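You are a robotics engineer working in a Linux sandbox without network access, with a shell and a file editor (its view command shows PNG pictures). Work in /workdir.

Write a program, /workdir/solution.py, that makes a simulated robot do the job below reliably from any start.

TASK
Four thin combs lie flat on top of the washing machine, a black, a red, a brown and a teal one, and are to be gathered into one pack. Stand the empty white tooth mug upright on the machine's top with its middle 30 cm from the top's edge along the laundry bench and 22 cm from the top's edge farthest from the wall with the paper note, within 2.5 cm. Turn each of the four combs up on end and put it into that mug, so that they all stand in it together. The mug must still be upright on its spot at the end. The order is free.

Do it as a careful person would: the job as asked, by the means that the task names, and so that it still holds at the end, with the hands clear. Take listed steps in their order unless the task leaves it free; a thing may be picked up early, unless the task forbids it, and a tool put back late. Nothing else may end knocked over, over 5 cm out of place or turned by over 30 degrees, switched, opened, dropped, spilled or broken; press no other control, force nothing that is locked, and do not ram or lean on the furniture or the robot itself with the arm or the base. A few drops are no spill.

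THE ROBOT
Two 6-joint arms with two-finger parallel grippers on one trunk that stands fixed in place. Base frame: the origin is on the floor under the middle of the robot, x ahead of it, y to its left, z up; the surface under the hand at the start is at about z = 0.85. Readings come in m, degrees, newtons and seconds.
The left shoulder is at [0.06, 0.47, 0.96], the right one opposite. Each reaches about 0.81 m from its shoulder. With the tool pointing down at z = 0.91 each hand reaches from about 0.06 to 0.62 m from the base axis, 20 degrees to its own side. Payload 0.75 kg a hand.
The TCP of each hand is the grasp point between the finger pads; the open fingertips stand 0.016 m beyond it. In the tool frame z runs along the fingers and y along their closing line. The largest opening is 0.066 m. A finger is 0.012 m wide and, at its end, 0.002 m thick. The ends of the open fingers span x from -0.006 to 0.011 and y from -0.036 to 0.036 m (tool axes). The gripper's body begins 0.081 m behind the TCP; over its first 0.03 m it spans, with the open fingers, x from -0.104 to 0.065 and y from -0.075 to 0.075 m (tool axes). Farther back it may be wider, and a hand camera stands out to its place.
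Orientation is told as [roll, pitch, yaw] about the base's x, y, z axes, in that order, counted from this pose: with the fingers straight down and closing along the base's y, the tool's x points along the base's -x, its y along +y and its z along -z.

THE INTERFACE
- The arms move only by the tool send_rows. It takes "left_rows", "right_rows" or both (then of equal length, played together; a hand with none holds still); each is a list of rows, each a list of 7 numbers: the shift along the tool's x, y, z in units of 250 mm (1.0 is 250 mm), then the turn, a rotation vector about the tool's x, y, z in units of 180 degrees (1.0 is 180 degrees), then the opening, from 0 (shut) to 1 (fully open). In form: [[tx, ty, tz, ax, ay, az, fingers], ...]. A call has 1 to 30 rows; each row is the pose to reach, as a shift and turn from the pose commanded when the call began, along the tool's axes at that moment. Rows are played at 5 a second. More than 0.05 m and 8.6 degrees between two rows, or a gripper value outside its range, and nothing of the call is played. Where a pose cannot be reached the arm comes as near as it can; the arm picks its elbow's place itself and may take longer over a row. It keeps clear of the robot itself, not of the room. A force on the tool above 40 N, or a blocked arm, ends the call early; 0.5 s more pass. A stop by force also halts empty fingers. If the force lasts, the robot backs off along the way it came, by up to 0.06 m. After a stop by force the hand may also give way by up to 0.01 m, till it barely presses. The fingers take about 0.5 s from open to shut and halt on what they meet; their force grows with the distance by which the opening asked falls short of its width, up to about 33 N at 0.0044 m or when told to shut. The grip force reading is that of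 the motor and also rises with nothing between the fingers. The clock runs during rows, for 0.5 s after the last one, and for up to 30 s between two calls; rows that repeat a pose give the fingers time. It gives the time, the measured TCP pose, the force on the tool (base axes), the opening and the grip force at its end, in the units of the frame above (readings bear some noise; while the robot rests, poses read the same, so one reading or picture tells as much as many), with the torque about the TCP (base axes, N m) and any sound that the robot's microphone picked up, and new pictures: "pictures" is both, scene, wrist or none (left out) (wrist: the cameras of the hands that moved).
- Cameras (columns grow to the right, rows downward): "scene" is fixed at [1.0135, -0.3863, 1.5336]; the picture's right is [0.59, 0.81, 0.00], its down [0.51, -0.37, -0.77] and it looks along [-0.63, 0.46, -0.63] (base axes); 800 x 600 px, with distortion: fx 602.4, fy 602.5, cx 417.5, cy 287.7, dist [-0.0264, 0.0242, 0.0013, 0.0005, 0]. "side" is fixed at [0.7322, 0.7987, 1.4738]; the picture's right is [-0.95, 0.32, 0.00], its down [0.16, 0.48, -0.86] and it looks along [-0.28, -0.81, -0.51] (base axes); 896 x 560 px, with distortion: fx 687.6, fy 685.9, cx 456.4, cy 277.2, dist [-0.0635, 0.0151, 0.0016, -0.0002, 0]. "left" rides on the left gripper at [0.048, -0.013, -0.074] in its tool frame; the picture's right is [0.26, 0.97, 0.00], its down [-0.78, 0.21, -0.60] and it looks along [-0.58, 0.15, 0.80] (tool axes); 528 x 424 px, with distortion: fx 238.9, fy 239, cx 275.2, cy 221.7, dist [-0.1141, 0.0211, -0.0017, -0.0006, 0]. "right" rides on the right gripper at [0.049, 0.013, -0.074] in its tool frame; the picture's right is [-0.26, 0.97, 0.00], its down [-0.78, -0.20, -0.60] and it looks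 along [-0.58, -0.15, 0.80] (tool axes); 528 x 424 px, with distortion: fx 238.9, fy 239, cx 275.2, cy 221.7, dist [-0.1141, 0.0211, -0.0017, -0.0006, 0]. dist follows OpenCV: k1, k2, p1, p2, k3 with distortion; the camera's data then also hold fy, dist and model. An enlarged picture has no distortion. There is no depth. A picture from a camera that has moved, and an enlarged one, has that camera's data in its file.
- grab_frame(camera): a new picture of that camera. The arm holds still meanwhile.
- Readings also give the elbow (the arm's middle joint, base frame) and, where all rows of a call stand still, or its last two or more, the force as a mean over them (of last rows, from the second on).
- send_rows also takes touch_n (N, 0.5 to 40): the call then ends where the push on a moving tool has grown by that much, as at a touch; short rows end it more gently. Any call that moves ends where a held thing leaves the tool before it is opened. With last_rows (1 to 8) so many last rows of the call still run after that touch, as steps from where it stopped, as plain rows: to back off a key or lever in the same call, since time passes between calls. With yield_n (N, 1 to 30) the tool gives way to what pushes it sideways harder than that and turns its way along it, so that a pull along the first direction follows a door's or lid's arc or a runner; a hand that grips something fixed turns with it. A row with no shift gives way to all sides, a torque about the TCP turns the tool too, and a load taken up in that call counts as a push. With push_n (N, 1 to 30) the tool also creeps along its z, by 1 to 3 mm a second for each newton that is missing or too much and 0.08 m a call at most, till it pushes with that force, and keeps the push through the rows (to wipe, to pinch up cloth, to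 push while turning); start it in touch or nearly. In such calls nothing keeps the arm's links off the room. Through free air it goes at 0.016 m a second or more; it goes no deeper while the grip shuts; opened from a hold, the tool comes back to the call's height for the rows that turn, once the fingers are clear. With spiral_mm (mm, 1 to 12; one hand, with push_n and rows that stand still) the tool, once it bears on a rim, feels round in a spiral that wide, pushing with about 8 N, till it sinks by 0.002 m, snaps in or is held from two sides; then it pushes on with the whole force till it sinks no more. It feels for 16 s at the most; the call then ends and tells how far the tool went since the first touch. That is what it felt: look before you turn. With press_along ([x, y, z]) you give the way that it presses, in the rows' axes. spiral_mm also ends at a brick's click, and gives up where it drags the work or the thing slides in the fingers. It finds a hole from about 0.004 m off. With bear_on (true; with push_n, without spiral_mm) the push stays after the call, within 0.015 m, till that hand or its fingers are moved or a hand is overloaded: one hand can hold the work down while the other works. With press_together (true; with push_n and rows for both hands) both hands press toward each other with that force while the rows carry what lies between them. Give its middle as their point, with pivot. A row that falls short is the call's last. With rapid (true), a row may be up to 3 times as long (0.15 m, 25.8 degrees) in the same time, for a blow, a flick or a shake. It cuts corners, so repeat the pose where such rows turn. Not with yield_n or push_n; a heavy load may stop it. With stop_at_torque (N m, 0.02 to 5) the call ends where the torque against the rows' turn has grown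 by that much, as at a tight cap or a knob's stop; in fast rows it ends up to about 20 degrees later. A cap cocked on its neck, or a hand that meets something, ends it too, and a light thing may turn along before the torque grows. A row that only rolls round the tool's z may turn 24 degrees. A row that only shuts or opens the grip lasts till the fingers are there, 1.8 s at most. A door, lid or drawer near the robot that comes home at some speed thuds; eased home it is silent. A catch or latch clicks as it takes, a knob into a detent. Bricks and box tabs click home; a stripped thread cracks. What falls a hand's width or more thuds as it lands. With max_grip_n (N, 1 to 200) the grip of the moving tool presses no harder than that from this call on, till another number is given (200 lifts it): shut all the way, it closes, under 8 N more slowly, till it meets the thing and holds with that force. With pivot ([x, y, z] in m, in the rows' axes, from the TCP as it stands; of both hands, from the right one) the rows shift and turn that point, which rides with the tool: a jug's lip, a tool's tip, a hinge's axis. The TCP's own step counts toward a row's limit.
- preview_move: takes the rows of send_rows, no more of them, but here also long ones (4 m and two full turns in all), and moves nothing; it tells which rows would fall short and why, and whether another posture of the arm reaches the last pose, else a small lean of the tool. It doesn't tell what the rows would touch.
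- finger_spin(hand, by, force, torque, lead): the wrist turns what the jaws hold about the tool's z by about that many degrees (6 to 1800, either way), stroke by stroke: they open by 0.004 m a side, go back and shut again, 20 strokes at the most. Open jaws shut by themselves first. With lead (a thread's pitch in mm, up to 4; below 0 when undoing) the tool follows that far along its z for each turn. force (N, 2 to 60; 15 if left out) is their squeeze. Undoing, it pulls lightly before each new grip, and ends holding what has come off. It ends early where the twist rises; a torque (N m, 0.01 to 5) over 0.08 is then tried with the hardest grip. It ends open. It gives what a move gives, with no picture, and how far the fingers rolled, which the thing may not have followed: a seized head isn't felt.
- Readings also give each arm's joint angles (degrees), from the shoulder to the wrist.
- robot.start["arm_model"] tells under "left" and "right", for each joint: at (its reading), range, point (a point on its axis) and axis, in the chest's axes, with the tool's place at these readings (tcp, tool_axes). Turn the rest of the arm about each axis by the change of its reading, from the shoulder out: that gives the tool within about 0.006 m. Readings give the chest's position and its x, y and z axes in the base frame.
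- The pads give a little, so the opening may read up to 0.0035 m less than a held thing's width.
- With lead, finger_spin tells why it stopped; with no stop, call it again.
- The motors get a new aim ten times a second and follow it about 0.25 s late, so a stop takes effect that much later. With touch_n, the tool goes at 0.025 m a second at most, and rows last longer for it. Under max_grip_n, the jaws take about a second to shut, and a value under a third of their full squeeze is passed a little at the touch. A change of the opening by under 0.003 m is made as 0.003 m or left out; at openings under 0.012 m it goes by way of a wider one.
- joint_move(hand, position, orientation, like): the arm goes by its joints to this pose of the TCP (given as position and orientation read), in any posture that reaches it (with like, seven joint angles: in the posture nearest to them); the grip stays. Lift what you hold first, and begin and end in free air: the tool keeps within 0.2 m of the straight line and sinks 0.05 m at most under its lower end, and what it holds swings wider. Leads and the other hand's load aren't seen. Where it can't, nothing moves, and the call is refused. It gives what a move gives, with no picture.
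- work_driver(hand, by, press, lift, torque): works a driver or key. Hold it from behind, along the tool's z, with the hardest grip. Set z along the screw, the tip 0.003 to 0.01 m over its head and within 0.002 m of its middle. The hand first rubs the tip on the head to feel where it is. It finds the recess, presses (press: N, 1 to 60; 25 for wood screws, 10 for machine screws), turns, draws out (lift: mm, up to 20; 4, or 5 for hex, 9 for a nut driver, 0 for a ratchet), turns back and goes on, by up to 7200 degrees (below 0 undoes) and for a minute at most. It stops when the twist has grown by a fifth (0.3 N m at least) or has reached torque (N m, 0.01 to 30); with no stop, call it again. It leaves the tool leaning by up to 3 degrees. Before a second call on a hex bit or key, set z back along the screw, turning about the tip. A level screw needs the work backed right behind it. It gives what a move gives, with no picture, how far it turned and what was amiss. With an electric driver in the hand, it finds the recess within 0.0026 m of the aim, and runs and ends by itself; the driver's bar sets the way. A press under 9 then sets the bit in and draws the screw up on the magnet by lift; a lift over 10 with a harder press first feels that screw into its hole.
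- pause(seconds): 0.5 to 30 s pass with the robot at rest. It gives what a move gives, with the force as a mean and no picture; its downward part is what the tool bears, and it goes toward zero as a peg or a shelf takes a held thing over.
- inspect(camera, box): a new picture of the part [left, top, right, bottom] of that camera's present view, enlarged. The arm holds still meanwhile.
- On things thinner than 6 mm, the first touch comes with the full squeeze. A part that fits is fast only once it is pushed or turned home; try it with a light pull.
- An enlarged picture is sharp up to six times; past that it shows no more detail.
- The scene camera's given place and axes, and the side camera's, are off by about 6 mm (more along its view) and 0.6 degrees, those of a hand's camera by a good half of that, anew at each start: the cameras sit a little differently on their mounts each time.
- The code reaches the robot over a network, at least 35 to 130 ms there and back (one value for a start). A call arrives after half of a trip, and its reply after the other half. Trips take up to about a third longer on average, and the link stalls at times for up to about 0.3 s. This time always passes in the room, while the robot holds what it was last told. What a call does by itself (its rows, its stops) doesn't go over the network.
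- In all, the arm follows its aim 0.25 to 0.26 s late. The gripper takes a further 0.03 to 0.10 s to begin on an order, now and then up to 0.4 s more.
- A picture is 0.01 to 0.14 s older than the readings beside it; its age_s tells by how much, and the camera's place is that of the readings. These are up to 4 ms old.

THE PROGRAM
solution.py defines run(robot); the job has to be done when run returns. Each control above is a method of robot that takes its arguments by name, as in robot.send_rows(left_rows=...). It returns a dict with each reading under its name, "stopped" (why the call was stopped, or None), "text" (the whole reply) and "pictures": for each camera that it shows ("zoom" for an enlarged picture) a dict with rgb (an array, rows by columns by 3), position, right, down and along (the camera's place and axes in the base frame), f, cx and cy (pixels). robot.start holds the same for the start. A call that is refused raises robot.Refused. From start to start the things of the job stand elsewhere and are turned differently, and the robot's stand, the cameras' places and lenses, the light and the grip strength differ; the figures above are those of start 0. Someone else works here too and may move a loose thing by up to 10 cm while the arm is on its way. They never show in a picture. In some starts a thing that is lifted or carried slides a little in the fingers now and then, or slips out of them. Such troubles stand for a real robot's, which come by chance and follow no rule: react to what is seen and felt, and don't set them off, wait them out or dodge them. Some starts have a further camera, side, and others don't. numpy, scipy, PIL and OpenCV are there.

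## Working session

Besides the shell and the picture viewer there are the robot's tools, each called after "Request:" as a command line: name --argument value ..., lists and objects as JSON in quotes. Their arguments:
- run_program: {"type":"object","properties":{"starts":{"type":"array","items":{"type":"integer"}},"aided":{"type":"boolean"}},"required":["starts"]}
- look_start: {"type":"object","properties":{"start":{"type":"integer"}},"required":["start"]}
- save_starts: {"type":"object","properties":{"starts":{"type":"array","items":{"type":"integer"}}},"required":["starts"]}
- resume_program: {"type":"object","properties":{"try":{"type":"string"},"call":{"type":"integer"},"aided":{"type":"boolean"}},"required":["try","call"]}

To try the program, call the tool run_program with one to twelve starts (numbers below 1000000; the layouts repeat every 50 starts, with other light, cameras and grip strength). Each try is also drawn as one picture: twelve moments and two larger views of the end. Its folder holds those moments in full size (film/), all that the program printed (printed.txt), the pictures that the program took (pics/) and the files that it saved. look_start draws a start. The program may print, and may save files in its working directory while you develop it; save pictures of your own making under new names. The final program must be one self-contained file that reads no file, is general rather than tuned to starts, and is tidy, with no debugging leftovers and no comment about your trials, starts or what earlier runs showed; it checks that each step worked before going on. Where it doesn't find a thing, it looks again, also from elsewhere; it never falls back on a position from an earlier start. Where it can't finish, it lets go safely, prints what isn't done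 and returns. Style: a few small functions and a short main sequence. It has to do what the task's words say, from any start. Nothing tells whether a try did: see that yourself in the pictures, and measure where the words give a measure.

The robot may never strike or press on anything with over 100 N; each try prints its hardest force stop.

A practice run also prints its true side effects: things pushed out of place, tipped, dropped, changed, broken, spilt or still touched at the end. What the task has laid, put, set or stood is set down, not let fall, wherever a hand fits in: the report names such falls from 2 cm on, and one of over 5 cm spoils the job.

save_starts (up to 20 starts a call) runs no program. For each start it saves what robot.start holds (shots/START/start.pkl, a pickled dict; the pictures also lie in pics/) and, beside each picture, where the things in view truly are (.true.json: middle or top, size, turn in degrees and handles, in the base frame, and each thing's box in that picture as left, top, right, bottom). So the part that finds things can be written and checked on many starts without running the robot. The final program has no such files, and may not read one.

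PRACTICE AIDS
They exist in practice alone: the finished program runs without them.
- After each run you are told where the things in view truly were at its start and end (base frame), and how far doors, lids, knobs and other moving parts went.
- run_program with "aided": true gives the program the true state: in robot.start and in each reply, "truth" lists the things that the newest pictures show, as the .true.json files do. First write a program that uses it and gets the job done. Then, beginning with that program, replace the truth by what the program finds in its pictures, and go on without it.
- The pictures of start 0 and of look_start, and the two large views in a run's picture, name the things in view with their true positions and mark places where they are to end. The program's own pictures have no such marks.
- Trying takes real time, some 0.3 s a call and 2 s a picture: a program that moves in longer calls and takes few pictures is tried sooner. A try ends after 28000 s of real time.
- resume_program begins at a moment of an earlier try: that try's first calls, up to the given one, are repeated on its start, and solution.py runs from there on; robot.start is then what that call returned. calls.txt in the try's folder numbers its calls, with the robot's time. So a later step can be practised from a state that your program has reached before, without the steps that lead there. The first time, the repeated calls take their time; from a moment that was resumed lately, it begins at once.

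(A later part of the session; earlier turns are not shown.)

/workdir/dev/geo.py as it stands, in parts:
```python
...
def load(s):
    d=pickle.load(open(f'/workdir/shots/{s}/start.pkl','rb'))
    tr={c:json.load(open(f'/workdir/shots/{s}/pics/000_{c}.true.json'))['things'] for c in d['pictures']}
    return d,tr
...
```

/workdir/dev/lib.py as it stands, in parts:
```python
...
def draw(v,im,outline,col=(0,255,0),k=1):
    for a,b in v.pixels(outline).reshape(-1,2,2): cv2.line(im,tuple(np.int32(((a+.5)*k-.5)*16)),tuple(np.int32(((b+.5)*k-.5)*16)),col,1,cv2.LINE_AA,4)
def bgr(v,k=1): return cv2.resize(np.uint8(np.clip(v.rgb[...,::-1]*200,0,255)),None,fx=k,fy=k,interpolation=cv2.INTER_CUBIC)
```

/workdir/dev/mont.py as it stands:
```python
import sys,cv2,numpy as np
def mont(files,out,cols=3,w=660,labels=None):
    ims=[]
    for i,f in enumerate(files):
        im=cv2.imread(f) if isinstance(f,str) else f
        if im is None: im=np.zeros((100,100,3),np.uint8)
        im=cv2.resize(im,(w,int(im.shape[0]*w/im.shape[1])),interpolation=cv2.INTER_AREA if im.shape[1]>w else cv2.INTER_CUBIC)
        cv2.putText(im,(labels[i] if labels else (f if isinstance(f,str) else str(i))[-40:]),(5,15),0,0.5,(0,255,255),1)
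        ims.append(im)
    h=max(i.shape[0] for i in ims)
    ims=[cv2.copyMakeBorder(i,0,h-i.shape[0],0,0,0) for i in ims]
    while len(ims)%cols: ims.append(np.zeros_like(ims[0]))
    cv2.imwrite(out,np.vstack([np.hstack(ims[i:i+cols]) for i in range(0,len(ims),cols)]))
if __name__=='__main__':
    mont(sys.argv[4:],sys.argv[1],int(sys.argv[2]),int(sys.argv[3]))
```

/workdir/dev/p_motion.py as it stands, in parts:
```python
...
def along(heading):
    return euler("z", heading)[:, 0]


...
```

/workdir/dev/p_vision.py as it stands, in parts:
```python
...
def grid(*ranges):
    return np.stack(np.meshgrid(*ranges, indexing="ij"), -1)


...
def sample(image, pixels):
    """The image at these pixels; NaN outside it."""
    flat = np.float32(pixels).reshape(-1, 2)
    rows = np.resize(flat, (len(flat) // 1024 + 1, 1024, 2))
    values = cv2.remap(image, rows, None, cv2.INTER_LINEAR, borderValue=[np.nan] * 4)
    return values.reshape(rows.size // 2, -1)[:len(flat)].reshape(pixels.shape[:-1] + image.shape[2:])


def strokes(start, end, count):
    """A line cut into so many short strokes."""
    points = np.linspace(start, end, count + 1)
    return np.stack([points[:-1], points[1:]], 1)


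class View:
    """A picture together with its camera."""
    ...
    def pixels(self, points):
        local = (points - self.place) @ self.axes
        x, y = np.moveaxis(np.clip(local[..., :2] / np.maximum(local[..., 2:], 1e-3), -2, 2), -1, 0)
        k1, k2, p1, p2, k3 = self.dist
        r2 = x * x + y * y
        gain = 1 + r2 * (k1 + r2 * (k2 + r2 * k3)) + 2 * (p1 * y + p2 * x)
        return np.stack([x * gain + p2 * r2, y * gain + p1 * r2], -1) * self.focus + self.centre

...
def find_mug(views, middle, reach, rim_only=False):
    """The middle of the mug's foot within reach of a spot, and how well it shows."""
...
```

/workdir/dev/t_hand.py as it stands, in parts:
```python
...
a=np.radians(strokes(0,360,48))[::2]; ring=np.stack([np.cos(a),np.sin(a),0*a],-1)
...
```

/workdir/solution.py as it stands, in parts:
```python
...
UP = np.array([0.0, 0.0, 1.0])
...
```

```bash
cd /workdir; cat dev/p_vision.py
```

```text
# ---------------------------------------------------------------- seeing

TOP_Z, TOP_SIZE, TOP_ROUNDING = 0.85, 0.60, 0.011
MUG_HEIGHT, MUG_RADIUS, MUG_FOOT = 0.095, 0.0355, 0.029
COMB_HALF = np.array([0.083, 0.017, 0.002])
TEETH_HALF, TEETH_INSET = 0.0013, 0.0004
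COLOURS = ("black", "red", "brown", "teal")


def grid(*ranges):
    return np.stack(np.meshgrid(*ranges, indexing="ij"), -1)


COMB_BODY = grid(np.linspace(-0.075, 0.075, 16), np.linspace(-0.012, 0.012, 7), [0]).reshape(-1, 3)
Comb = namedtuple("Comb", "match colour middle heading")


def unit(vectors):
    return vectors / (np.linalg.norm(vectors, axis=-1, keepdims=True) + 1e-9)


def sample(image, pixels):
    """The image at these pixels; NaN outside it."""
    flat = np.float32(pixels).reshape(-1, 2)
    rows = np.resize(flat, (len(flat) // 1024 + 1, 1024, 2))
    values = cv2.remap(image, rows, None, cv2.INTER_LINEAR, borderValue=[np.nan] * 4)
    return values.reshape(rows.size // 2, -1)[:len(flat)].reshape(pixels.shape[:-1] + image.shape[2:])


def strokes(start, end, count):
    """A line cut into so many short strokes."""
    points = np.linspace(start, end, count + 1)
    return np.stack([points[:-1], points[1:]], 1)


class View:
    """A picture together with its camera."""

    def __init__(self, picture, around=(0.55, 0)):
        self.place = np.array(picture["position"], float)
        self.axes = Rotation.from_matrix(np.transpose([picture[k] for k in ("right", "down", "along")])).as_matrix()
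        self.focus = np.array([picture["f"], picture.get("fy", picture["f"])])
        self.centre = np.array([picture["cx"], picture["cy"]])
        self.dist = picture.get("dist", np.zeros(5))
        rgb = cv2.GaussianBlur(np.float32(picture["rgb"]), (0, 0), 0.7)
        steps = np.linspace(-0.2, 0.2, 60)
        top = sample(rgb, self.pixels(grid(around[0] + steps, around[1] + steps, [TOP_Z]).reshape(-1, 3)))
        self.rgb = rgb / np.median(top[top.min(1) >= 0.65 * np.nanpercentile(top.min(1), 95)], 0)
        self.white = self.rgb.min(2)
        self.hidden = np.zeros(self.white.shape, bool)

    def pixels(self, points):
        local = (points - self.place) @ self.axes
        x, y = np.moveaxis(np.clip(local[..., :2] / np.maximum(local[..., 2:], 1e-3), -2, 2), -1, 0)
        k1, k2, p1, p2, k3 = self.dist
        r2 = x * x + y * y
        gain = 1 + r2 * (k1 + r2 * (k2 + r2 * k3)) + 2 * (p1 * y + p2 * x)
        return np.stack([x * gain + p2 * r2, y * gain + p1 * r2], -1) * self.focus + self.centre

    def hide(self, points):
        """Leave out what lies behind the hull of these points, and all that is dark."""
        hidden = np.uint8(self.white < 0.35)
        cv2.fillConvexPoly(hidden, cv2.convexHull(np.int32(self.pixels(points).reshape(-1, 2))), 1)
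        self.hidden = cv2.dilate(hidden, np.ones((7, 7))) > 0

    def normals(self, outline):
        """The strokes' middles in the picture, and the way to their right."""
        ends = self.pixels(outline)
        return ends.mean(-2), unit(ends[..., 1, ::-1] - ends[..., 0, ::-1]) * [-1, 1]


def moved(points, pivot, change):
    """Points after a shift and a turn about the pivot, given as six numbers."""
    return (points - pivot) @ turned(change[3:]).T + pivot + change[:3]


def snap(view, image, outline, pivot, spread, change, reaches):
    """Refine the change that lays an outline, bright to its right, on the image's edges.

    Returns the change and the share of the strokes that found an edge."""
    for reach in reaches:
        middles, normals = view.normals(moved(outline, pivot, change))
        offsets = np.arange(-reach - 1, reach + 1.1, 0.25)
        profiles = sample(image, middles[:, None] + offsets[:, None] * normals[:, None])
        slopes = np.nan_to_num(profiles[:, 8:] - profiles[:, :-8])
        peaks = slopes.max(1, keepdims=True)
        weights = np.maximum(slopes - 0.8 * peaks, 0) + 1e-9
        edges = middles + normals * (weights @ offsets[4:-4] / weights.sum(1))[:, None]
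        trust = np.clip(peaks[:, 0] / 0.1 - 0.3, 0, 1)

        def misses(change):
            return ((view.normals(moved(outline, pivot, change))[0] - edges) * normals).sum(1)

        def residuals(change):
            miss = misses(change) / (0.25 * reach)
            return np.r_[trust * np.sign(miss) * np.sqrt(np.log1p(miss ** 2)), 0.7 * change / spread]

        change = least_squares(residuals, change, x_scale=spread, method="lm").x
    return change, np.mean(trust * (abs(misses(change)) < 1.2))


def find_corner(view):
    """Roughly, the top's corner between the bench and the edge farthest from the wall."""
    cell = 0.002
    xs, ys = np.arange(0.1, 1.15, cell), np.arange(0.55, -0.55, -cell)
    flat = np.clip(sample(view.white, view.pixels(grid(xs, ys, [TOP_Z])[:, :, 0])), 0.6, 1)
    size = round(TOP_SIZE / cell)
    sides = []
    for image in (flat, flat.T):
        step = np.nan_to_num(np.tanh((np.roll(image, -3, 0) - np.roll(image, 3, 0)) / 0.15))
        step = cv2.blur(step, (size, 7), anchor=(0, 3), borderType=cv2.BORDER_CONSTANT)
        sides.append(step[:-size] - 0.5 * step[size:])
    total = sides[0][:, :len(ys) - size] + sides[1][:, :len(xs) - size].T
    i, j = np.unravel_index(np.argmax(total), total.shape)
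    return np.array([xs[i], ys[j], TOP_Z])


def align(view, corner, start):
    """Correct a view's camera so that the top's four rounded edges lie where the corner puts them."""
    ends = corner + TOP_SIZE * np.array([[0, 0, 0], [1, 0, 0], [1, -1, 0], [0, -1, 0], [0, 0, 0]])
    outline = []
    for a, b in zip(ends, ends[1:]):
        inward = np.cross(unit(b - a), UP)
        elevation = np.arctan2(view.place[2] - TOP_Z, (view.place - a) @ inward)
        outline += [strokes(a, b, 40)[2:-2] + inward * TOP_ROUNDING * max(1.1 - np.tan(elevation / 2), 0.1)]
    spread = np.r_[0.03, 0.03, 0.004, np.radians([0.5, 0.5, 0.5])]
    change, share = snap(view, np.clip(view.white, 0.75, 1), np.vstack(outline), view.place, spread,
                         np.r_[start - corner, 0, 0, 0], (8, 5, 3, 3))
    back = turned(change[3:]).T
    view.place, view.axes = view.place - back @ change[:3], back @ view.axes
    return share


def grain(view, blur):
    """Each pixel's edge direction as a vector of twice its angle; zero on plain or mottled ground."""
    grey = np.log(view.rgb.mean(2) + 0.15)
    gx, gy = cv2.Sobel(grey, -1, 1, 0) / 8, cv2.Sobel(grey, -1, 0, 1) / 8
    gx[view.hidden] = gy[view.hidden] = 0
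    tensor = cv2.GaussianBlur(np.dstack([gx * gx - gy * gy, 2 * gx * gy, gx * gx + gy * gy]), (0, 0), blur)
    return tensor[..., :2] / (tensor[..., 2:] + 0.008 ** 2)


def mug_match(view, feet, blur, rim_only=False):
    """How well an upright mug on each of these spots lies on the view's edges, from -1 to 1."""
    toward = unit((view.place - feet) * [1, 1, 0])[:, None, None]
    turns = np.radians(np.r_[strokes(0, 360, 24), strokes(-75, 75, 6), [[-90, -90]] * 5, [[90, 90]] * 5])
    levels = np.r_[np.ones((24, 2)), np.zeros((6, 2)), strokes(0, 0.8, 5), strokes(0, 0.8, 5)]
    turns, levels = (a[:24 if rim_only else None, :, None] for a in (turns, levels))
    outward = np.cos(turns) * toward + np.sin(turns) * np.cross(UP, toward)
    outline = feet[:, None, None] + outward * (MUG_FOOT + levels * (MUG_RADIUS - MUG_FOOT)) + UP * levels * MUG_HEIGHT
    middles, normals = view.normals(outline)
    doubled = np.stack([normals[..., 0] ** 2 - normals[..., 1] ** 2, 2 * normals.prod(-1)], -1)
    return np.nan_to_num(sample(grain(view, blur), middles) * doubled).sum(-1).mean(-1)


def find_mug(views, middle, reach, rim_only=False):
    """The middle of the mug's foot within reach of a spot, and how well it shows."""
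    for cell, blur in ((0.004, 1.5), (0.001, 1.2)):
        steps = np.arange(-reach, reach + 1e-6, cell)
        feet = middle + grid(steps, steps, [0]).reshape(-1, 3)
        match = np.mean([mug_match(view, feet, blur, rim_only) for view in views], 0)
        middle, reach = feet[np.argmax(match)], 0.005
    return middle, match.max()


def colour_at(view, points):
    """Which of the combs' colours the darker of these points have, if any."""
    colours = np.nan_to_num(sample(view.rgb, view.pixels(points)), nan=1)
    red, green, blue = colours[colours.min(1) <= np.percentile(colours.min(1), 35)].mean(0)
    dark = 1 - min(red, green, blue)
    if dark < 0.3:
        return None
    if abs(red - green) > 0.28 * dark or green - red > 0.15 * dark:
        return "red" if red > green else "teal"
    return "brown" if red - blue > 0.085 * dark else "black"


def comb_spots(view, corner):
    """Comb-shaped dark patches on the top, the clearest first."""
    cell = 0.002
    steps = np.arange(-0.42, 0.42, cell)
    middle = corner + [TOP_SIZE / 2, -TOP_SIZE / 2, 2 * COMB_HALF[2]]
    offsets = grid(steps, steps, [0])[:, :, 0]
    flat = sample(np.minimum(view.white, 1), view.pixels(middle + offsets))
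    long, wide = np.int32(COMB_HALF[:2] / cell)
    spots = []
    for heading in range(0, 180, 3):
        places = offsets @ euler("z", heading).T
        image = sample(flat, (places[..., 1::-1] - steps[0]) / cell)
        match = 0
        for axis, half, blur, weight in ((0, long, (2 * wide, 1), 0.15), (1, wide, (1, 2 * long), 0.35)):
            step = np.nan_to_num(np.tanh((np.roll(image, -2, axis) - np.roll(image, 2, axis)) / 0.25))
            step = cv2.blur(step, blur)
            match = match + weight * (np.roll(step, -half, axis) - np.roll(step, half, axis))
        match[(abs(places).max(2) > TOP_SIZE / 2 - 0.008) | (match < cv2.dilate(match, np.ones((15, 15))))] = 0
        spots += [(match[i, j], middle + places[i, j], heading) for i, j in np.argwhere(match > 0.42)]
    kept = []
    for match, place, heading in sorted(spots, key=lambda spot: -spot[0]):
        body = place + COMB_BODY @ euler("z", heading).T
        if all(gap(body, other.middle).min() > 0.015 for other in kept):
            kept.append(Comb(match, colour_at(view, body), place, heading))
    return kept


def comb_outline(view, middle, axes, spine=0):
    """The silhouette of a comb that has its spine on the left (1) or right (-1), or on no known side."""
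    ends = COMB_HALF * np.array([[-1, -1, 0], [1, -1, 0], [1, 1, 0], [-1, 1, 0], [-1, -1, 0]])
    outline = []
    for a, b, count in zip(ends, ends[1:], (20, 14, 20, 14)):
        side = strokes(a, b, count)[1:-1]
        teeth = (side[..., 1].mean(1, keepdims=True) * spine < 0.006)
        facing = ((view.place - middle) @ axes - a) @ np.cross(b - a, UP) > 0
        side[..., 2] = np.where(teeth, TEETH_HALF, COMB_HALF[2] - 0.0003) * (-1 if facing else 1)
        side[..., 0] *= 1 - teeth * TEETH_INSET / COMB_HALF[0]
        outline.append(side)
    return middle + np.vstack(outline) @ axes.T


def fit_comb(view, middle, axes, pivot, spread):
    """The pose of a comb that lies about there, and the share of its outline that shows.

    The spread tells how far it may be shifted and turned about the pivot."""
    random = np.random.default_rng(0)
    outline = comb_outline(view, middle, axes)[::2] - pivot
    change, cover = np.zeros(6), np.diag(spread ** 2)
    for reach in (9, 8, 7, 6, 5, 4, 3, 3):
        tries = random.multivariate_normal(change, cover, 2500)
        turns = Rotation.from_rotvec(tries[:, 3:]).as_matrix()
        middles, normals = view.normals(np.einsum("tij,nej->tnei", turns, outline) + (pivot + tries[:, :3])[:, None, None])
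        steps = sample(view.white, middles + reach * normals) - sample(view.white, middles - reach * normals)
        match = np.nan_to_num(np.tanh(steps / 0.3)).mean(1) - 0.008 * ((tries / spread) ** 2).sum(1)
        best = tries[np.argsort(-match)[:40]]
        change, cover = best.mean(0), 2 * np.cov(best.T)
    rough = moved(middle, pivot, change), turned(change[3:]) @ axes
    lines = rough[0] + grid(np.linspace(-0.075, 0, 90), [0.011, -0.011], [0.002])[:, :, 0] @ rough[1].T
    left, right = np.nanmean(abs(np.diff(sample(view.rgb, view.pixels(lines)), axis=0)), axis=(0, 2))
    spine = 1 if left < right else -1
    outline = (comb_outline(view, *rough, spine) - rough[0]) @ turned(change[3:]) + middle
    change, share = snap(view, view.white, outline, pivot, spread, change, (5, 3, 2, 2))
    return moved(middle, pivot, change), turned(change[3:]) @ axes, share
```

```bash
cd /workdir; cat dev/p_task.py; cat dev/t_plan.py; cat dev/lib.py
```

```text
# ---------------------------------------------------------------- the job

SPOT = np.array([0.22, -0.30, 0.0])
FINGERTIP = np.array([0.006, 0.0, 0.016])
PINCH_AT, PINCH_OPENING = 0.055, 0.052
OVER_RIM, OVER_FLOOR, LEAN = MUG_HEIGHT + 0.025, 0.013, 7
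HAND = np.vstack([grid(*box).reshape(-1, 3) for box in (
    ([0], [-0.028, 0.028], [0.016]),
    ([-0.015, 0.015], [-0.05, 0.05], [-0.03]),
    ([-0.035, 0.035], [-0.075, -0.035, 0, 0.035, 0.075], [-0.07, -0.11]),
    ([-0.104, -0.07, 0.075], [-0.03, 0, 0.03], [-0.06, -0.12]),
    ([-0.035, 0.035], [-0.035, 0.035], [-0.15, -0.2]))])
Plan = namedtuple("Plan", "merit comb arm heading tilt direct")


def pinch_pose(middle, axes, tilt):
    """The pose with the fingertips down on both sides of a comb's near end."""
    R = axes @ tool_axes(0, tilt)
    return middle - axes @ [PINCH_AT, 0, COMB_HALF[2]] - R @ FINGERTIP, R


def held_pose(tilt):
    """The middle and axes, in the tool's frame, of a comb that was pinched at this tilt."""
    p, R = pinch_pose(np.zeros(3), np.eye(3), tilt)
    return -p @ R, R.T


def upright_pose(held, tip, heading, lean):
    """The pose that has a held comb standing on this tip, its top leaning toward the heading."""
    middle, axes = held
    R = euler("zyx", heading, 90 + lean, 180) @ axes.T
    return tip - R @ (middle + axes[:, 0] * COMB_HALF[0]), R


def body(comb):
    return comb.middle + COMB_BODY @ euler("z", comb.heading).T


class Job:
    """What is known of the things on the top, and the steps that are done with them."""

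    def __init__(self, robot):
        self.robot = robot
        self.arms = [Arm(robot, "left"), Arm(robot, "right")]
        self.filler = self.heading = self.mug = self.spot = None
        self.inside, self.combs = set(), []

    def park(self):
        for arm in self.arms:
            arm.park()

    def survey(self):
        """Find the top's edges, the mug and the lying combs."""
        names = [name for name in ("scene", "side") if name in self.robot.start["pictures"]]
        views = [View(self.robot.grab_frame(camera=name)["pictures"][name]) for name in names]
        corners = [find_corner(view) for view in views]
        self.corner = np.mean(corners, 0)
        self.spot = self.corner + SPOT
        for view, corner in zip(views, corners):
            align(view, self.corner, corner)
        if self.filler is None:
            self.filler = min(self.arms, key=lambda arm: gap(arm.shoulder, self.spot))
            self.heading = bearing(self.spot - self.filler.shoulder) + 15 * self.filler.side
        self.mug, match = find_mug(views, self.spot, 0.26)
        if match < 0.5:
            self.mug = None
            raise Setback("the mug is not seen standing on the top")
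        spots = sorted((comb for view in views for comb in comb_spots(view, self.corner)), key=lambda c: c.match)
        self.combs = list({c.colour: c for c in spots if c.colour in COLOURS and c.colour not in self.inside}.values())

    def clearance(self, points):
        """How far these points stay from the mug, the combs in it and the things along the wall."""
        posts = [(self.mug, MUG_HEIGHT)] + [(self.mug + 0.03 * along(self.heading), 0.17)] * bool(self.inside)
        gaps = [np.maximum(gap(points, foot) - MUG_RADIUS, points[:, 2] - TOP_Z - height) for foot, height in posts]
        return np.min(gaps + [np.maximum(self.corner[0] + 0.38 - points[:, 0], points[:, 2] - 1.05)])

    def ease(self, arm, poses, shape=HAND):
        """How easily an arm goes straight through these poses; below zero it can't, or meets something."""
        slack = min(arm.slack(*pose) for pose in poses)
        if slack < 0:
            return slack
        way = [between(a, b, t) for a, b in zip(poses, poses[1:]) for t in np.linspace(0, 1, 5)]
        room = self.clearance(np.vstack([p + shape @ R.T for p, R in way]))
        return min(min(arm.slack(*pose) for pose in way), 500 * (room - 0.005), 20)

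    def pinch_ease(self, arm, middle, heading, tilt):
        p, R = pinch_pose(middle, euler("z", heading), tilt)
        hover, lifted = p - 0.09 * R[:, 2], p + 0.035 * UP
        places = arm.above(hover, R, SAFE_Z), hover, p, lifted, arm.above(lifted, R, SAFE_Z)
        return self.ease(arm, [(place, R) for place in places])

    def plan(self, comb):
        """The best way to pick up this comb, if there is one; direct where it can go on into the mug."""
        plans = []
        for arm, heading, tilt in product(self.arms, (comb.heading, comb.heading + 180), range(15, 56, 5)):
            ease = self.pinch_ease(arm, comb.middle, heading, tilt)
            direct = arm is self.filler and all(
                arm.slack(*upright_pose(held_pose(tilt), self.mug + height * UP, self.heading, lean)) > 4
                for height, lean in ((OVER_RIM, 0), (OVER_FLOOR, LEAN)))
            if ease > 0:
                plans.append(Plan(ease + 12 * direct - 0.3 * abs(tilt - 28), comb, arm, heading, tilt, direct))
        return max(plans, key=lambda plan: plan.merit, default=None)

    def relay_route(self, plan):
        """A low way from the pinch to a free place where the filling arm takes the comb with ease."""
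        others = np.vstack([body(comb) for comb in self.combs if comb is not plan.comb] + [self.spot, self.mug])
        places = []
        for x, y, heading in product(np.arange(-0.17, 0.07, 0.03), np.arange(-0.09, 0.1, 0.03), range(-120, 121, 30)):
            middle = self.spot + [x, y, COMB_HALF[2]]
            points = middle + COMB_BODY @ euler("z", heading).T
            if points[:, 0].min() > self.corner[0] + 0.02 and gap(points[:, None], others).min() > 0.035:
                taking = max(self.pinch_ease(self.filler, middle, h, 30) for h in (heading, heading + 180))
                ease = min(taking, self.pinch_ease(plan.arm, middle, heading, plan.tilt))
                places.append((ease - 20 * abs(x + 0.12) - 10 * abs(y), middle, heading))
        p, R = pinch_pose(plan.comb.middle, euler("z", plan.heading), plan.tilt)
        middle, axes = held_pose(plan.tilt)
        shape = np.vstack([HAND, middle + 1.2 * COMB_BODY @ axes.T])
        start = p + 0.035 * UP
        for merit, middle, heading in sorted(places, key=lambda place: -place[0])[:10]:
            end, turn = pinch_pose(middle + 0.035 * UP, euler("z", heading), plan.tilt)
            for back in (0, 0.04, 0.08, 0.12):
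                bend = start - back * along(plan.heading)
                for route in ([(bend, R), (end, turn)], [(bend, R), (bend, turn), (end, turn)]):
                    if merit > 0 and self.ease(plan.arm, [(start, R)] + route, shape) > 5:
                        return route
from lib import *
class Rb: pass
def job_for(s):
    d,tr=geo.load(s); top,cs,m=geo.alltruth(tr); C=np.array(top['top'])+[-0.34,0.19,0]
    rb=Rb(); rb.start=d; J=Job(rb); J.corner=C; J.spot=J.mug=C+SPOT
    J.filler=min(J.arms,key=lambda a:gap(a.shoulder,J.spot)); J.heading=bearing(J.spot-J.filler.shoulder)+15*J.filler.side
    J.combs=[Comb(1,n,np.array(c['centre']),c['yaw']) for n,c in zip(('teal','brown','red','black'),cs)]
    return J
def play(J):
    out=''
    for it in range(12):
        if not J.combs: return True,out
        ps=sorted([p for p in map(J.plan,J.combs) if p],key=lambda p:-p.merit)
        for p in ps:
            if p.direct:
                J.combs=[c for c in J.combs if c is not p.comb]; J.inside.add(p.comb.colour); out+=f' {p.comb.colour}{p.tilt}({p.merit:.0f})'; break
            r=J.relay_route(p)
            if r:
                e,R=r[-1]; m,ax=held_pose(p.tilt); c=Comb(1,p.comb.colour,np.r_[(e+R@m)[:2],0.852],bearing(R@ax[:,0]))
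                J.combs=[c if x is p.comb else x for x in J.combs]; out+=f' {p.arm.hand[0]}>{p.comb.colour}{p.tilt}({p.merit:.0f})[{(c.middle-J.spot)[0]:.2f},{(c.middle-J.spot)[1]:.2f},{c.heading:.0f}]'; break
        else: return False,out+' STUCK '+str([(c.colour,bool(J.plan(c))) for c in J.combs])
    return False,out
if __name__=='__main__':
    for s in range(50):
        t=time.time(); J=job_for(s); ok,out=play(J); print(s,J.filler.hand[0],'%.1fs'%(time.time()-t),out)
import sys,os
sys.path.insert(0,'/workdir/dev')
from scipy.ndimage import maximum_filter1d
for f in ('p_motion','p_vision','p_task'):
    if os.path.exists(f'/workdir/dev/{f}.py'): exec(compile(open(f'/workdir/dev/{f}.py').read(),f,'exec'))
import geo,pickle,time
from mont import mont
np.set_printoptions(precision=3,suppress=True,linewidth=170)
def camoff(p,things):
    "offset (true - nominal on the plane) from the combs' boxes"
    e=[]
    for t in things:
        if t['name']=='comb' and 'box' in t:
            uv=geo.project(p,geo.corners(t)); b=np.r_[uv.min(0),uv.max(0)]; B=np.array(t['box'],float); dd=B-b
            if abs(dd[2]-dd[0])<4 and abs(dd[3]-dd[1])<4:
                q=geo.onplane(p,[(B[:2]+B[2:])/2-0.5,(b[:2]+b[2:])/2],0.852); e.append(q[0]-q[1])
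    return np.median(e,0) if e else np.full(3,np.nan)
def aligned(s):
    d,tr=geo.load(s); top,cs,m=geo.alltruth(tr); C=np.array(top['top'])+[-0.34,0.19,0]; V={}
    for cam in('scene','side'):
        v=View(d['pictures'][cam]); align(v,C,find_corner(v)); V[cam]=v
    return d,C,V,cs,m
def draw(v,im,outline,col=(0,255,0),k=1):
    for a,b in v.pixels(outline).reshape(-1,2,2): cv2.line(im,tuple(np.int32(((a+.5)*k-.5)*16)),tuple(np.int32(((b+.5)*k-.5)*16)),col,1,cv2.LINE_AA,4)
def bgr(v,k=1): return cv2.resize(np.uint8(np.clip(v.rgb[...,::-1]*200,0,255)),None,fx=k,fy=k,interpolation=cv2.INTER_CUBIC)
```

```bash
cd /workdir; cat dev/e3.py; cat dev/exp_util.py; cat dev/geo.py; ls runs | tail -20
```

```text
def run(robot):
    try: run2(robot)
    finally: save()
def run2(robot):
    LOG.append(('start','',robot.start))
    cs=sorted(things(robot.start,'comb'),key=lambda t:t['centre'][1]); m=things(robot.start,'tooth mug')[0]
    goal=np.array(things(robot.start,'washing machine top')[0]['top'])+[-0.12,-0.11,0]
    L=Arm(robot,'left');Rr=Arm(robot,'right')
    Rr.move([0.27,-0.33,1.13],tool_axes(0,0),tag='park')
    A=L; h=-20; R=tool_axes(h,42)
    for i in range(2):
        M=np.array(m['centre']);M[2]=0.948
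        side=along(h+90)*0.030
        G=M+side-UP*0.006-along(h)*0.004
        A.move(G+UP*0.06-along(h)*0.03,R,opening=0.04,tag='mug hover',look=True); m=things(A.reply,'tooth mug')[0]
        if np.linalg.norm(np.array(m['centre'])[:2]-M[:2])<0.003: break
    A.move(G,R,tag='mug down',step=0.015,look=True)
    A.grip(0); z=A.p[2]
    A.move(A.p+UP*0.02,R,tag='lift',step=0.01)
    T=goal+side-along(h)*0.004;T[2]=z
    A.move(T+UP*0.02,R,tag='carry',step=0.02)
    A.move(T-UP*0.002,R,tag='set',step=0.008,free=False)
    A.grip(0.04)
    A.move(A.p+UP*0.09-along(h)*0.04,R,tag='away',look=True); m=things(A.reply,'tooth mug')[0]; print(brief(m),goal)
    for k,(A,c) in enumerate([(L,cs[2]),(L,cs[3]),(Rr,cs[1]),(Rr,cs[0])]):
        s=A.side
        if k==2: L.move([0.27,0.33,1.13],tool_axes(0,0),tag='park')
        for i in range(2):
            yaw=(c['yaw']+90)%180-90; u=along(yaw)
            R=tool_axes(yaw,30); P=np.array(c['centre'])-0.055*u; P[2]=0.85
            T=P-R[:,2]*0.016+[0,0,0.005]
            A.move(T+UP*0.14,R,tag='high',opening=0.05)
            A.move(T+UP*0.055,R,tag='hover',look=True); c2=near(A.reply,'comb',np.array(c['centre']))
            if c2['centre']==c['centre']: break
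            c=c2
        A.move(T+UP*0.02,R,tag='low',look=True)
        for dz in (0,0.003,0.006,0.009,0.012):
            A.move(T-UP*dz,R,step=0.008,tag='down',free=False)
            if A.p[2]-(T[2]-dz)>0.0018: break
        A.grip(0); print('width',A.width,A.reply['stopped'])
        A.move(A.p+UP*0.04,R,step=0.015,tag='lift',look=True)
        if A.width<0.02: continue
        M=np.array(m['centre'])
        S=np.array([M[0]-0.10,s*0.16,1.08])
        A.move(S,tool_axes(0,30),tag='up')
        A.move(S,tool_axes(0,50,True),tag='roll',look=True)
        R=tool_axes(0,56,True)
        A.move([M[0]-0.09,M[1],1.10],R,tag='view',look=True)
        A.move([M[0]-0.02,M[1],1.11],R,tag='over',look=True); t=near(A.reply,'comb',A.p-UP*0.06); print(brief(t))
        u=along(t['yaw'])*np.cos(np.radians(t['tilt']))
        if u[0]<0: u=-u
        tip=np.array(t['centre'])-UP*0.083-0.083*u*np.sign(A.p[0]+0.012-t['centre'][0])
        print('tip',tip)
        want=np.array([M[0]+0.004-0.005*k,M[1],0.96]); A.move(A.p+want-tip,R,tag='aimed',look=True); print(brief(near(A.reply,'comb',A.p-UP*0.06)))
        p=A.p
        A.move(p-UP*0.05,R,tag='half',step=0.012,look=True); print(brief(near(A.reply,'comb',A.p-UP*0.06)))
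        A.move(p-UP*0.098,R,tag='in',step=0.012,look=True); print(brief(near(A.reply,'comb',A.p-UP*0.06)),[brief(t) for t in things(A.reply,'tooth mug')])
        A.grip(0.046)
        A.move(A.p-along(0)*0.05+UP*0.04,R,tag='back',step=0.015,look=True); print([brief(t) for t in things(A.reply,'comb') if t['tilt']>5]); m=things(A.reply,'tooth mug')[0]; print(brief(m))
        A.move(S,tool_axes(0,50,True),tag='out')
        A.move(S,tool_axes(0,30),tag='unroll')
    pic(A,'end','side'); r=pic(A,'end','scene'); b=things(r,'tooth mug')[0]['box']; cx,cy=(b[0]+b[2])//2,(b[1]+b[3])//2-20
    zoom(A,'end','scene',[cx-90,cy-70,cx+90,cy+70])

import pickle
LOG=[]
_play=Arm.play; _move=Arm.move
def move(self,p,R,tag='',**kw):
    p=np.array(p,float); ok=_move(self,p,R,**kw); r=self.reply; h=self.hand
    print(tag,h[0],'t',r['time_s'],np.round(self.p,3),'e',np.round((self.p-p)*1000,1),np.round(np.degrees(rotvec(self.R@R.T)),1),'Fz',r[h+'_ft_force'][2],'w',self.width,'sl %.0f'%self.slack(p,R),r['stopped'] or '',flush=True)
    LOG.append((tag,h,r)); return ok
Arm.move=move
def save(): pickle.dump(LOG,open('log.pkl','wb'))
def things(r,name): return [a for a in r['truth'] if a['name']==name]
def near(r,name,p): return min(things(r,name),key=lambda t:np.linalg.norm(np.array(t['centre'])-p))
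def brief(t): return (t['centre'],t['yaw'],t['tilt'],t['foot_top_z'])
def pic(A,tag,cam=None):
    r=A.robot.grab_frame(camera=cam or A.hand); LOG.append((tag,A.hand,r)); return r
def zoom(A,tag,cam,box):
    r=A.robot.inspect(camera=cam,box=box); LOG.append((tag,A.hand,r)); return r
import numpy as np, cv2, json, pickle, glob
from scipy.spatial.transform import Rotation as Rot
from scipy.optimize import least_squares
R0=np.diag([-1.,1,-1])
def camR(p): 
    R=np.array([p['right'],p['down'],p['along']],float).T
    u,_,vt=np.linalg.svd(R); return u@vt
def Kof(p): return np.array([[p['f'],0,p['cx']],[0,p.get('fy',p['f']),p['cy']],[0,0,1.]])
def project(p,X,R=None,c=None):
    R=camR(p) if R is None else R; c=np.array(p['position']) if c is None else c
    Y=(np.asarray(X,float)-c)@R
    x=Y[...,0]/Y[...,2]; y=Y[...,1]/Y[...,2]
    k1,k2,p1,p2,k3=p.get('dist',np.zeros(5)); r=x*x+y*y; g=1+r*(k1+r*(k2+r*k3))
    return np.stack([p['f']*(x*g+2*p1*x*y+p2*(r+2*x*x))+p['cx'],p.get('fy',p['f'])*(y*g+p1*(r+2*y*y)+2*p2*x*y)+p['cy']],-1)
def rays(p,uv,R=None):
    R=camR(p) if R is None else R
    n=cv2.undistortPointsIter(np.asarray(uv,float).reshape(-1,1,2),Kof(p),np.array(p.get('dist',np.zeros(5)),float),None,None,(3,30,1e-9)).reshape(-1,2)
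    return np.c_[n,np.ones(len(n))]@R.T
def onplane(p,uv,z,R=None,c=None):
    c=np.array(p['position']) if c is None else c
    d=rays(p,uv,R); return c+d*((z-c[2])/d[:,2])[:,None]
def toolR(o): return Rot.from_euler('xyz',o,degrees=True).as_matrix()@R0
def corners(t):
    c=np.array(t['centre']); s=np.array(t['size'])/2; R=Rot.from_euler('z',t['yaw'],degrees=True).as_matrix()
    return np.array([c+R@(s*[a,b,d]) for a in(-1,1) for b in(-1,1) for d in(-1,1)])
def load(s):
    d=pickle.load(open(f'/workdir/shots/{s}/start.pkl','rb'))
    tr={c:json.load(open(f'/workdir/shots/{s}/pics/000_{c}.true.json'))['things'] for c in d['pictures']}
    return d,tr
def alltruth(tr):
    th={}
    for l in tr.values():
        for t in l: th[(t['name'],tuple(t.get('centre',t.get('top'))))]=t
    top=[t for t in th.values() if t['name']=='washing machine top'][0]
    cs=sorted([t for t in th.values() if t['name']=='comb'],key=lambda t:t['centre'][1])
    m=[t for t in th.values() if t['name']=='tooth mug'][0]
    return top,cs,m
002_start1
005_start0
006_start0
007_start0
007_start10
007_start5
```

View /workdir/start0/pics/000_scene.png

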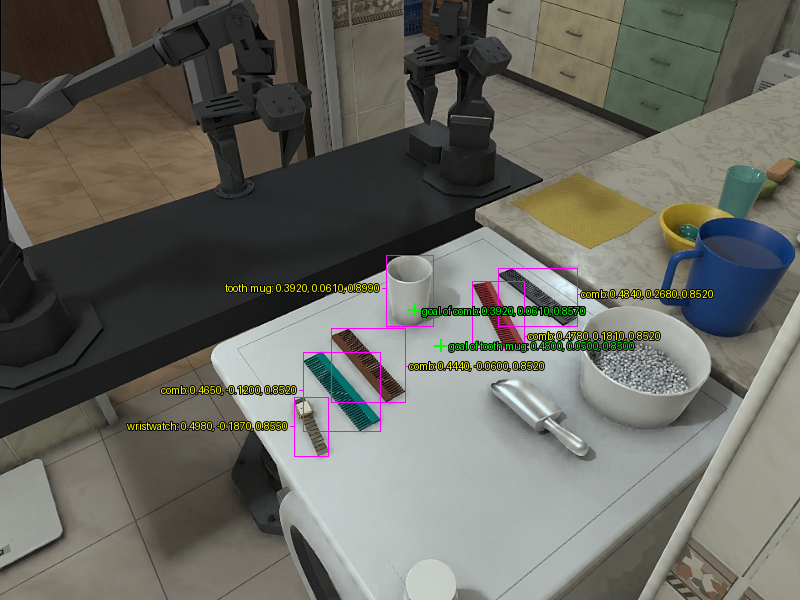

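```bash
cd /workdir; cat dev/t_hand.py; cat > dev/t_rim.py <<'E'
from lib import *
ims=[];labs=[]
for s in (0,5,10):
    L=pickle.load(open(f'/workdir/runs/007_start{s}/log.pkl','rb'))
    for tag,h,r in L:
        if tag in('mug hover','mug down','away','over','aimed','half') and h in r.get('pictures',{}):
            m=[t for t in r['truth'] if t['name']=='tooth mug']
            if not m or m[0]['tilt']>5: continue
            foot=np.r_[m[0]['centre'][:2],TOP_Z]; v=View(r['pictures'][h],foot)
            v.hidden=cv2.dilate(np.uint8(v.white<0.45),np.ones((7,7)))>0
            f,ma=find_mug([v],foot,0.032,True)
            im=bgr(v); a=np.radians(strokes(0,360,24)); draw(v,im,f+np.stack([np.cos(a)*MUG_RADIUS,np.sin(a)*MUG_RADIUS,a*0+MUG_HEIGHT],-1))
            c=np.int32(v.pixels(f+UP*MUG_HEIGHT)); k=110 if tag.startswith('mug') else 70
            ims.append(cv2.resize(cv2.getRectSubPix(im,(2*k,2*k),tuple(map(float,c))),(260,260),interpolation=cv2.INTER_CUBIC)); labs.append(f'{s} {tag} {ma:.2f} {np.round((f-foot)[:2]*1000).astype(int)}')
print(len(ims))
mont(ims[:36],'/workdir/view/a.png',6,260,labs[:36])
E
cd dev; python t_rim.py
```

```text
from lib import *
ims=[];lab=[]
a=np.radians(strokes(0,360,48))[::2]; ring=np.stack([np.cos(a),np.sin(a),0*a],-1)
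for run in sys.argv[1:]:
    L=pickle.load(open(f'../runs/{run}/log.pkl','rb'))
    for tag,h,r in L:
        if tag not in('roll','view','over','aimed','back') or h not in r['pictures']: continue
        p=np.array(r[h+'_position']); R=geo.toolR(r[h+'_orientation']); v=View(r['pictures'][h],p)
        if r[h+'_gripper_width']<0.02: continue
        Rp=tool_axes(0,30); c=p+R@Rp.T@np.array([0.063,0,-0.016]); A=R@Rp.T
        im=bgr(v,2); out=f'{run[4:]} {tag} {h[0]}'
        if tag!='back':
            m,ax,q,sp=fit_comb(v,c,A,p+R[:,2]*0.015,np.r_[0.005,0.005,0.005,np.radians([4,4,4])])
            tip=m+ax[:,0]*0.083
            out+=f' share {q:.2f} tip in tool {((tip-p)@R*1000).round(1)} rot {np.degrees(rotvec(A.T@ax)).round(1)}'
            draw(v,im,comb_outline(v,m,ax,sp),(0,255,0),2)
        mg=[t for t in r['truth'] if t['name']=='tooth mug']
        if mg and tag in('over','aimed','back') and mg[0]['tilt']<5:
            M=np.array(mg[0]['centre']); M[2]=0.85; f,q=find_mug([v],M,0.04,True); draw(v,im,f+ring*MUG_RADIUS+UP*MUG_HEIGHT,(0,255,255),2)
            out+=f' mug {q:.2f} {((f-M)[:2]*1000).round()}'
        print(out); ims.append(im[200:700,280:780]); lab.append(f'{run} {tag}')
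mont(ims[:35],'../view/a.png',7,280,lab)
36
```

View /workdir/view/a.png

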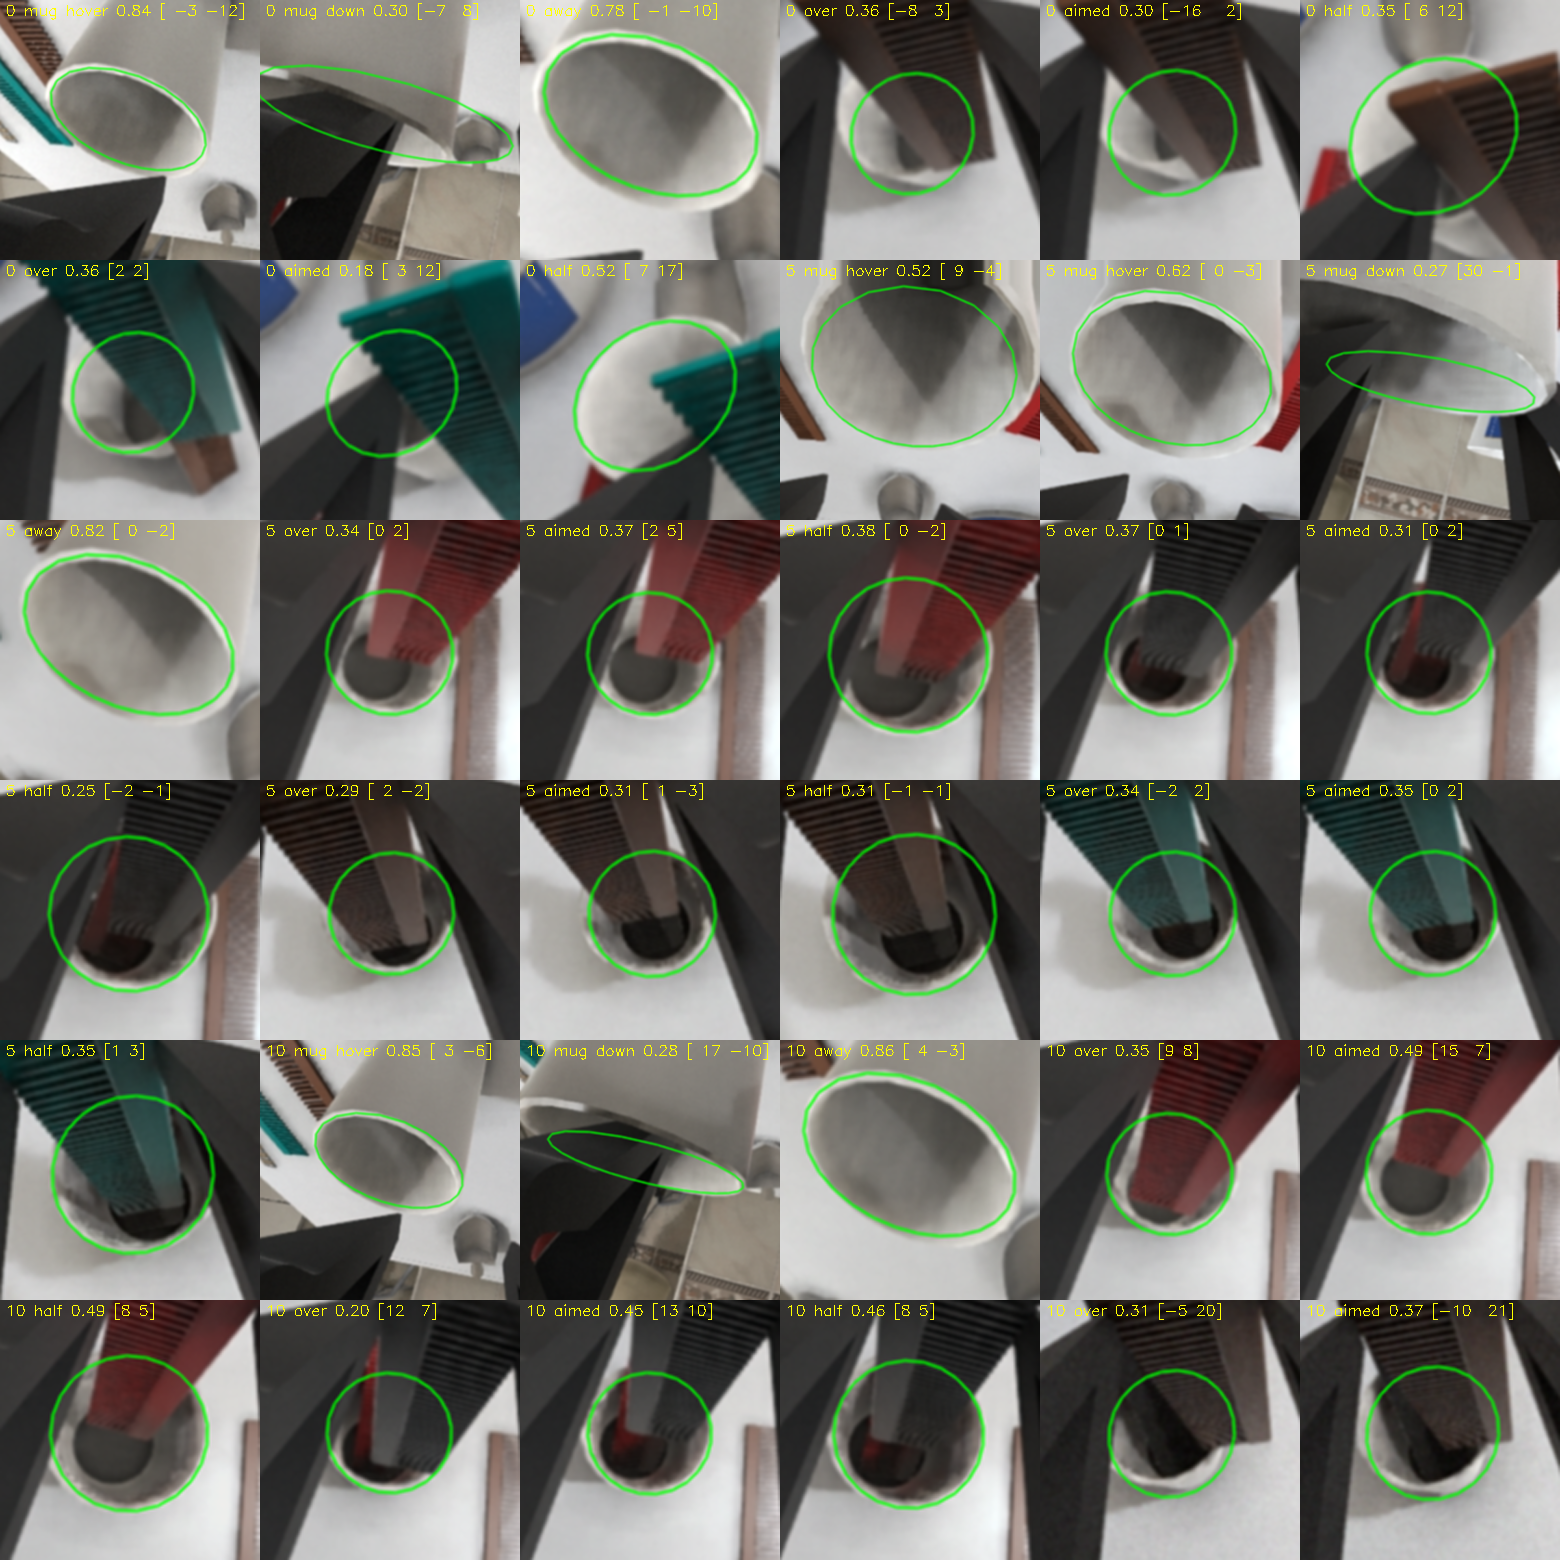

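```bash
cd /workdir/dev; cat > t_rim.py <<'E'
from lib import *
RING=np.array([along(h) for h in range(0,360,6)])
def find_rim(view, foot, reach):
    for cell in (0.002,0.0005):
        steps=np.arange(-reach,reach+1e-6,cell)
        feet=foot+grid(steps,steps,[-0.008,-0.004,0,0.004,0.008]).reshape(-1,3)
        inner,rim,outer=(sample(view.white,view.pixels(feet[:,None]+UP*MUG_HEIGHT+RING*r)) for r in (0.0305,0.0338,0.0371))
        m=np.nan_to_num((np.tanh((rim-inner)/0.15)+0.5*np.tanh((rim-outer).clip(-1,None)/0.15))*np.clip(rim/0.2-3,0,1)).mean(1)-0.02*((feet[:,2]-TOP_Z)/0.008)**2
        foot=np.r_[feet[np.argmax(m)][:2],TOP_Z]; reach=0.003
    return feet[np.argmax(m)],m.max()
ims=[];labs=[]
for s in (0,5,10):
    L=pickle.load(open(f'/workdir/runs/007_start{s}/log.pkl','rb'))
    for tag,h,r in L:
        if tag in('mug hover','away','over','aimed','back') and h in r.get('pictures',{}):
            m=[t for t in r['truth'] if t['name']=='tooth mug']
            if not m or m[0]['tilt']>5: continue
            foot=np.r_[m[0]['centre'][:2],TOP_Z]; v=View(r['pictures'][h],foot)
            f,ma=find_rim(v,foot,0.03)
            im=bgr(v,2); a=np.radians(strokes(0,360,48))[::2]; draw(v,im,f+np.stack([np.cos(a)*.0338,np.sin(a)*.0338,a*0+MUG_HEIGHT],-1),k=2)
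            c=np.int32(v.pixels(f+UP*MUG_HEIGHT))*2; k=220 if tag.startswith('mug') else 130
            ims.append(cv2.resize(cv2.getRectSubPix(im,(2*k,2*k),tuple(map(float,c))),(260,260),interpolation=cv2.INTER_CUBIC)); labs.append(f'{s} {tag[:5]} {ma:.2f} {np.round((f-foot)*1000).astype(int)}')
print(len(ims))
mont(ims[:36],'/workdir/view/a.png',6,260,labs[:36])
E
python t_rim.py
```

```text
33
```

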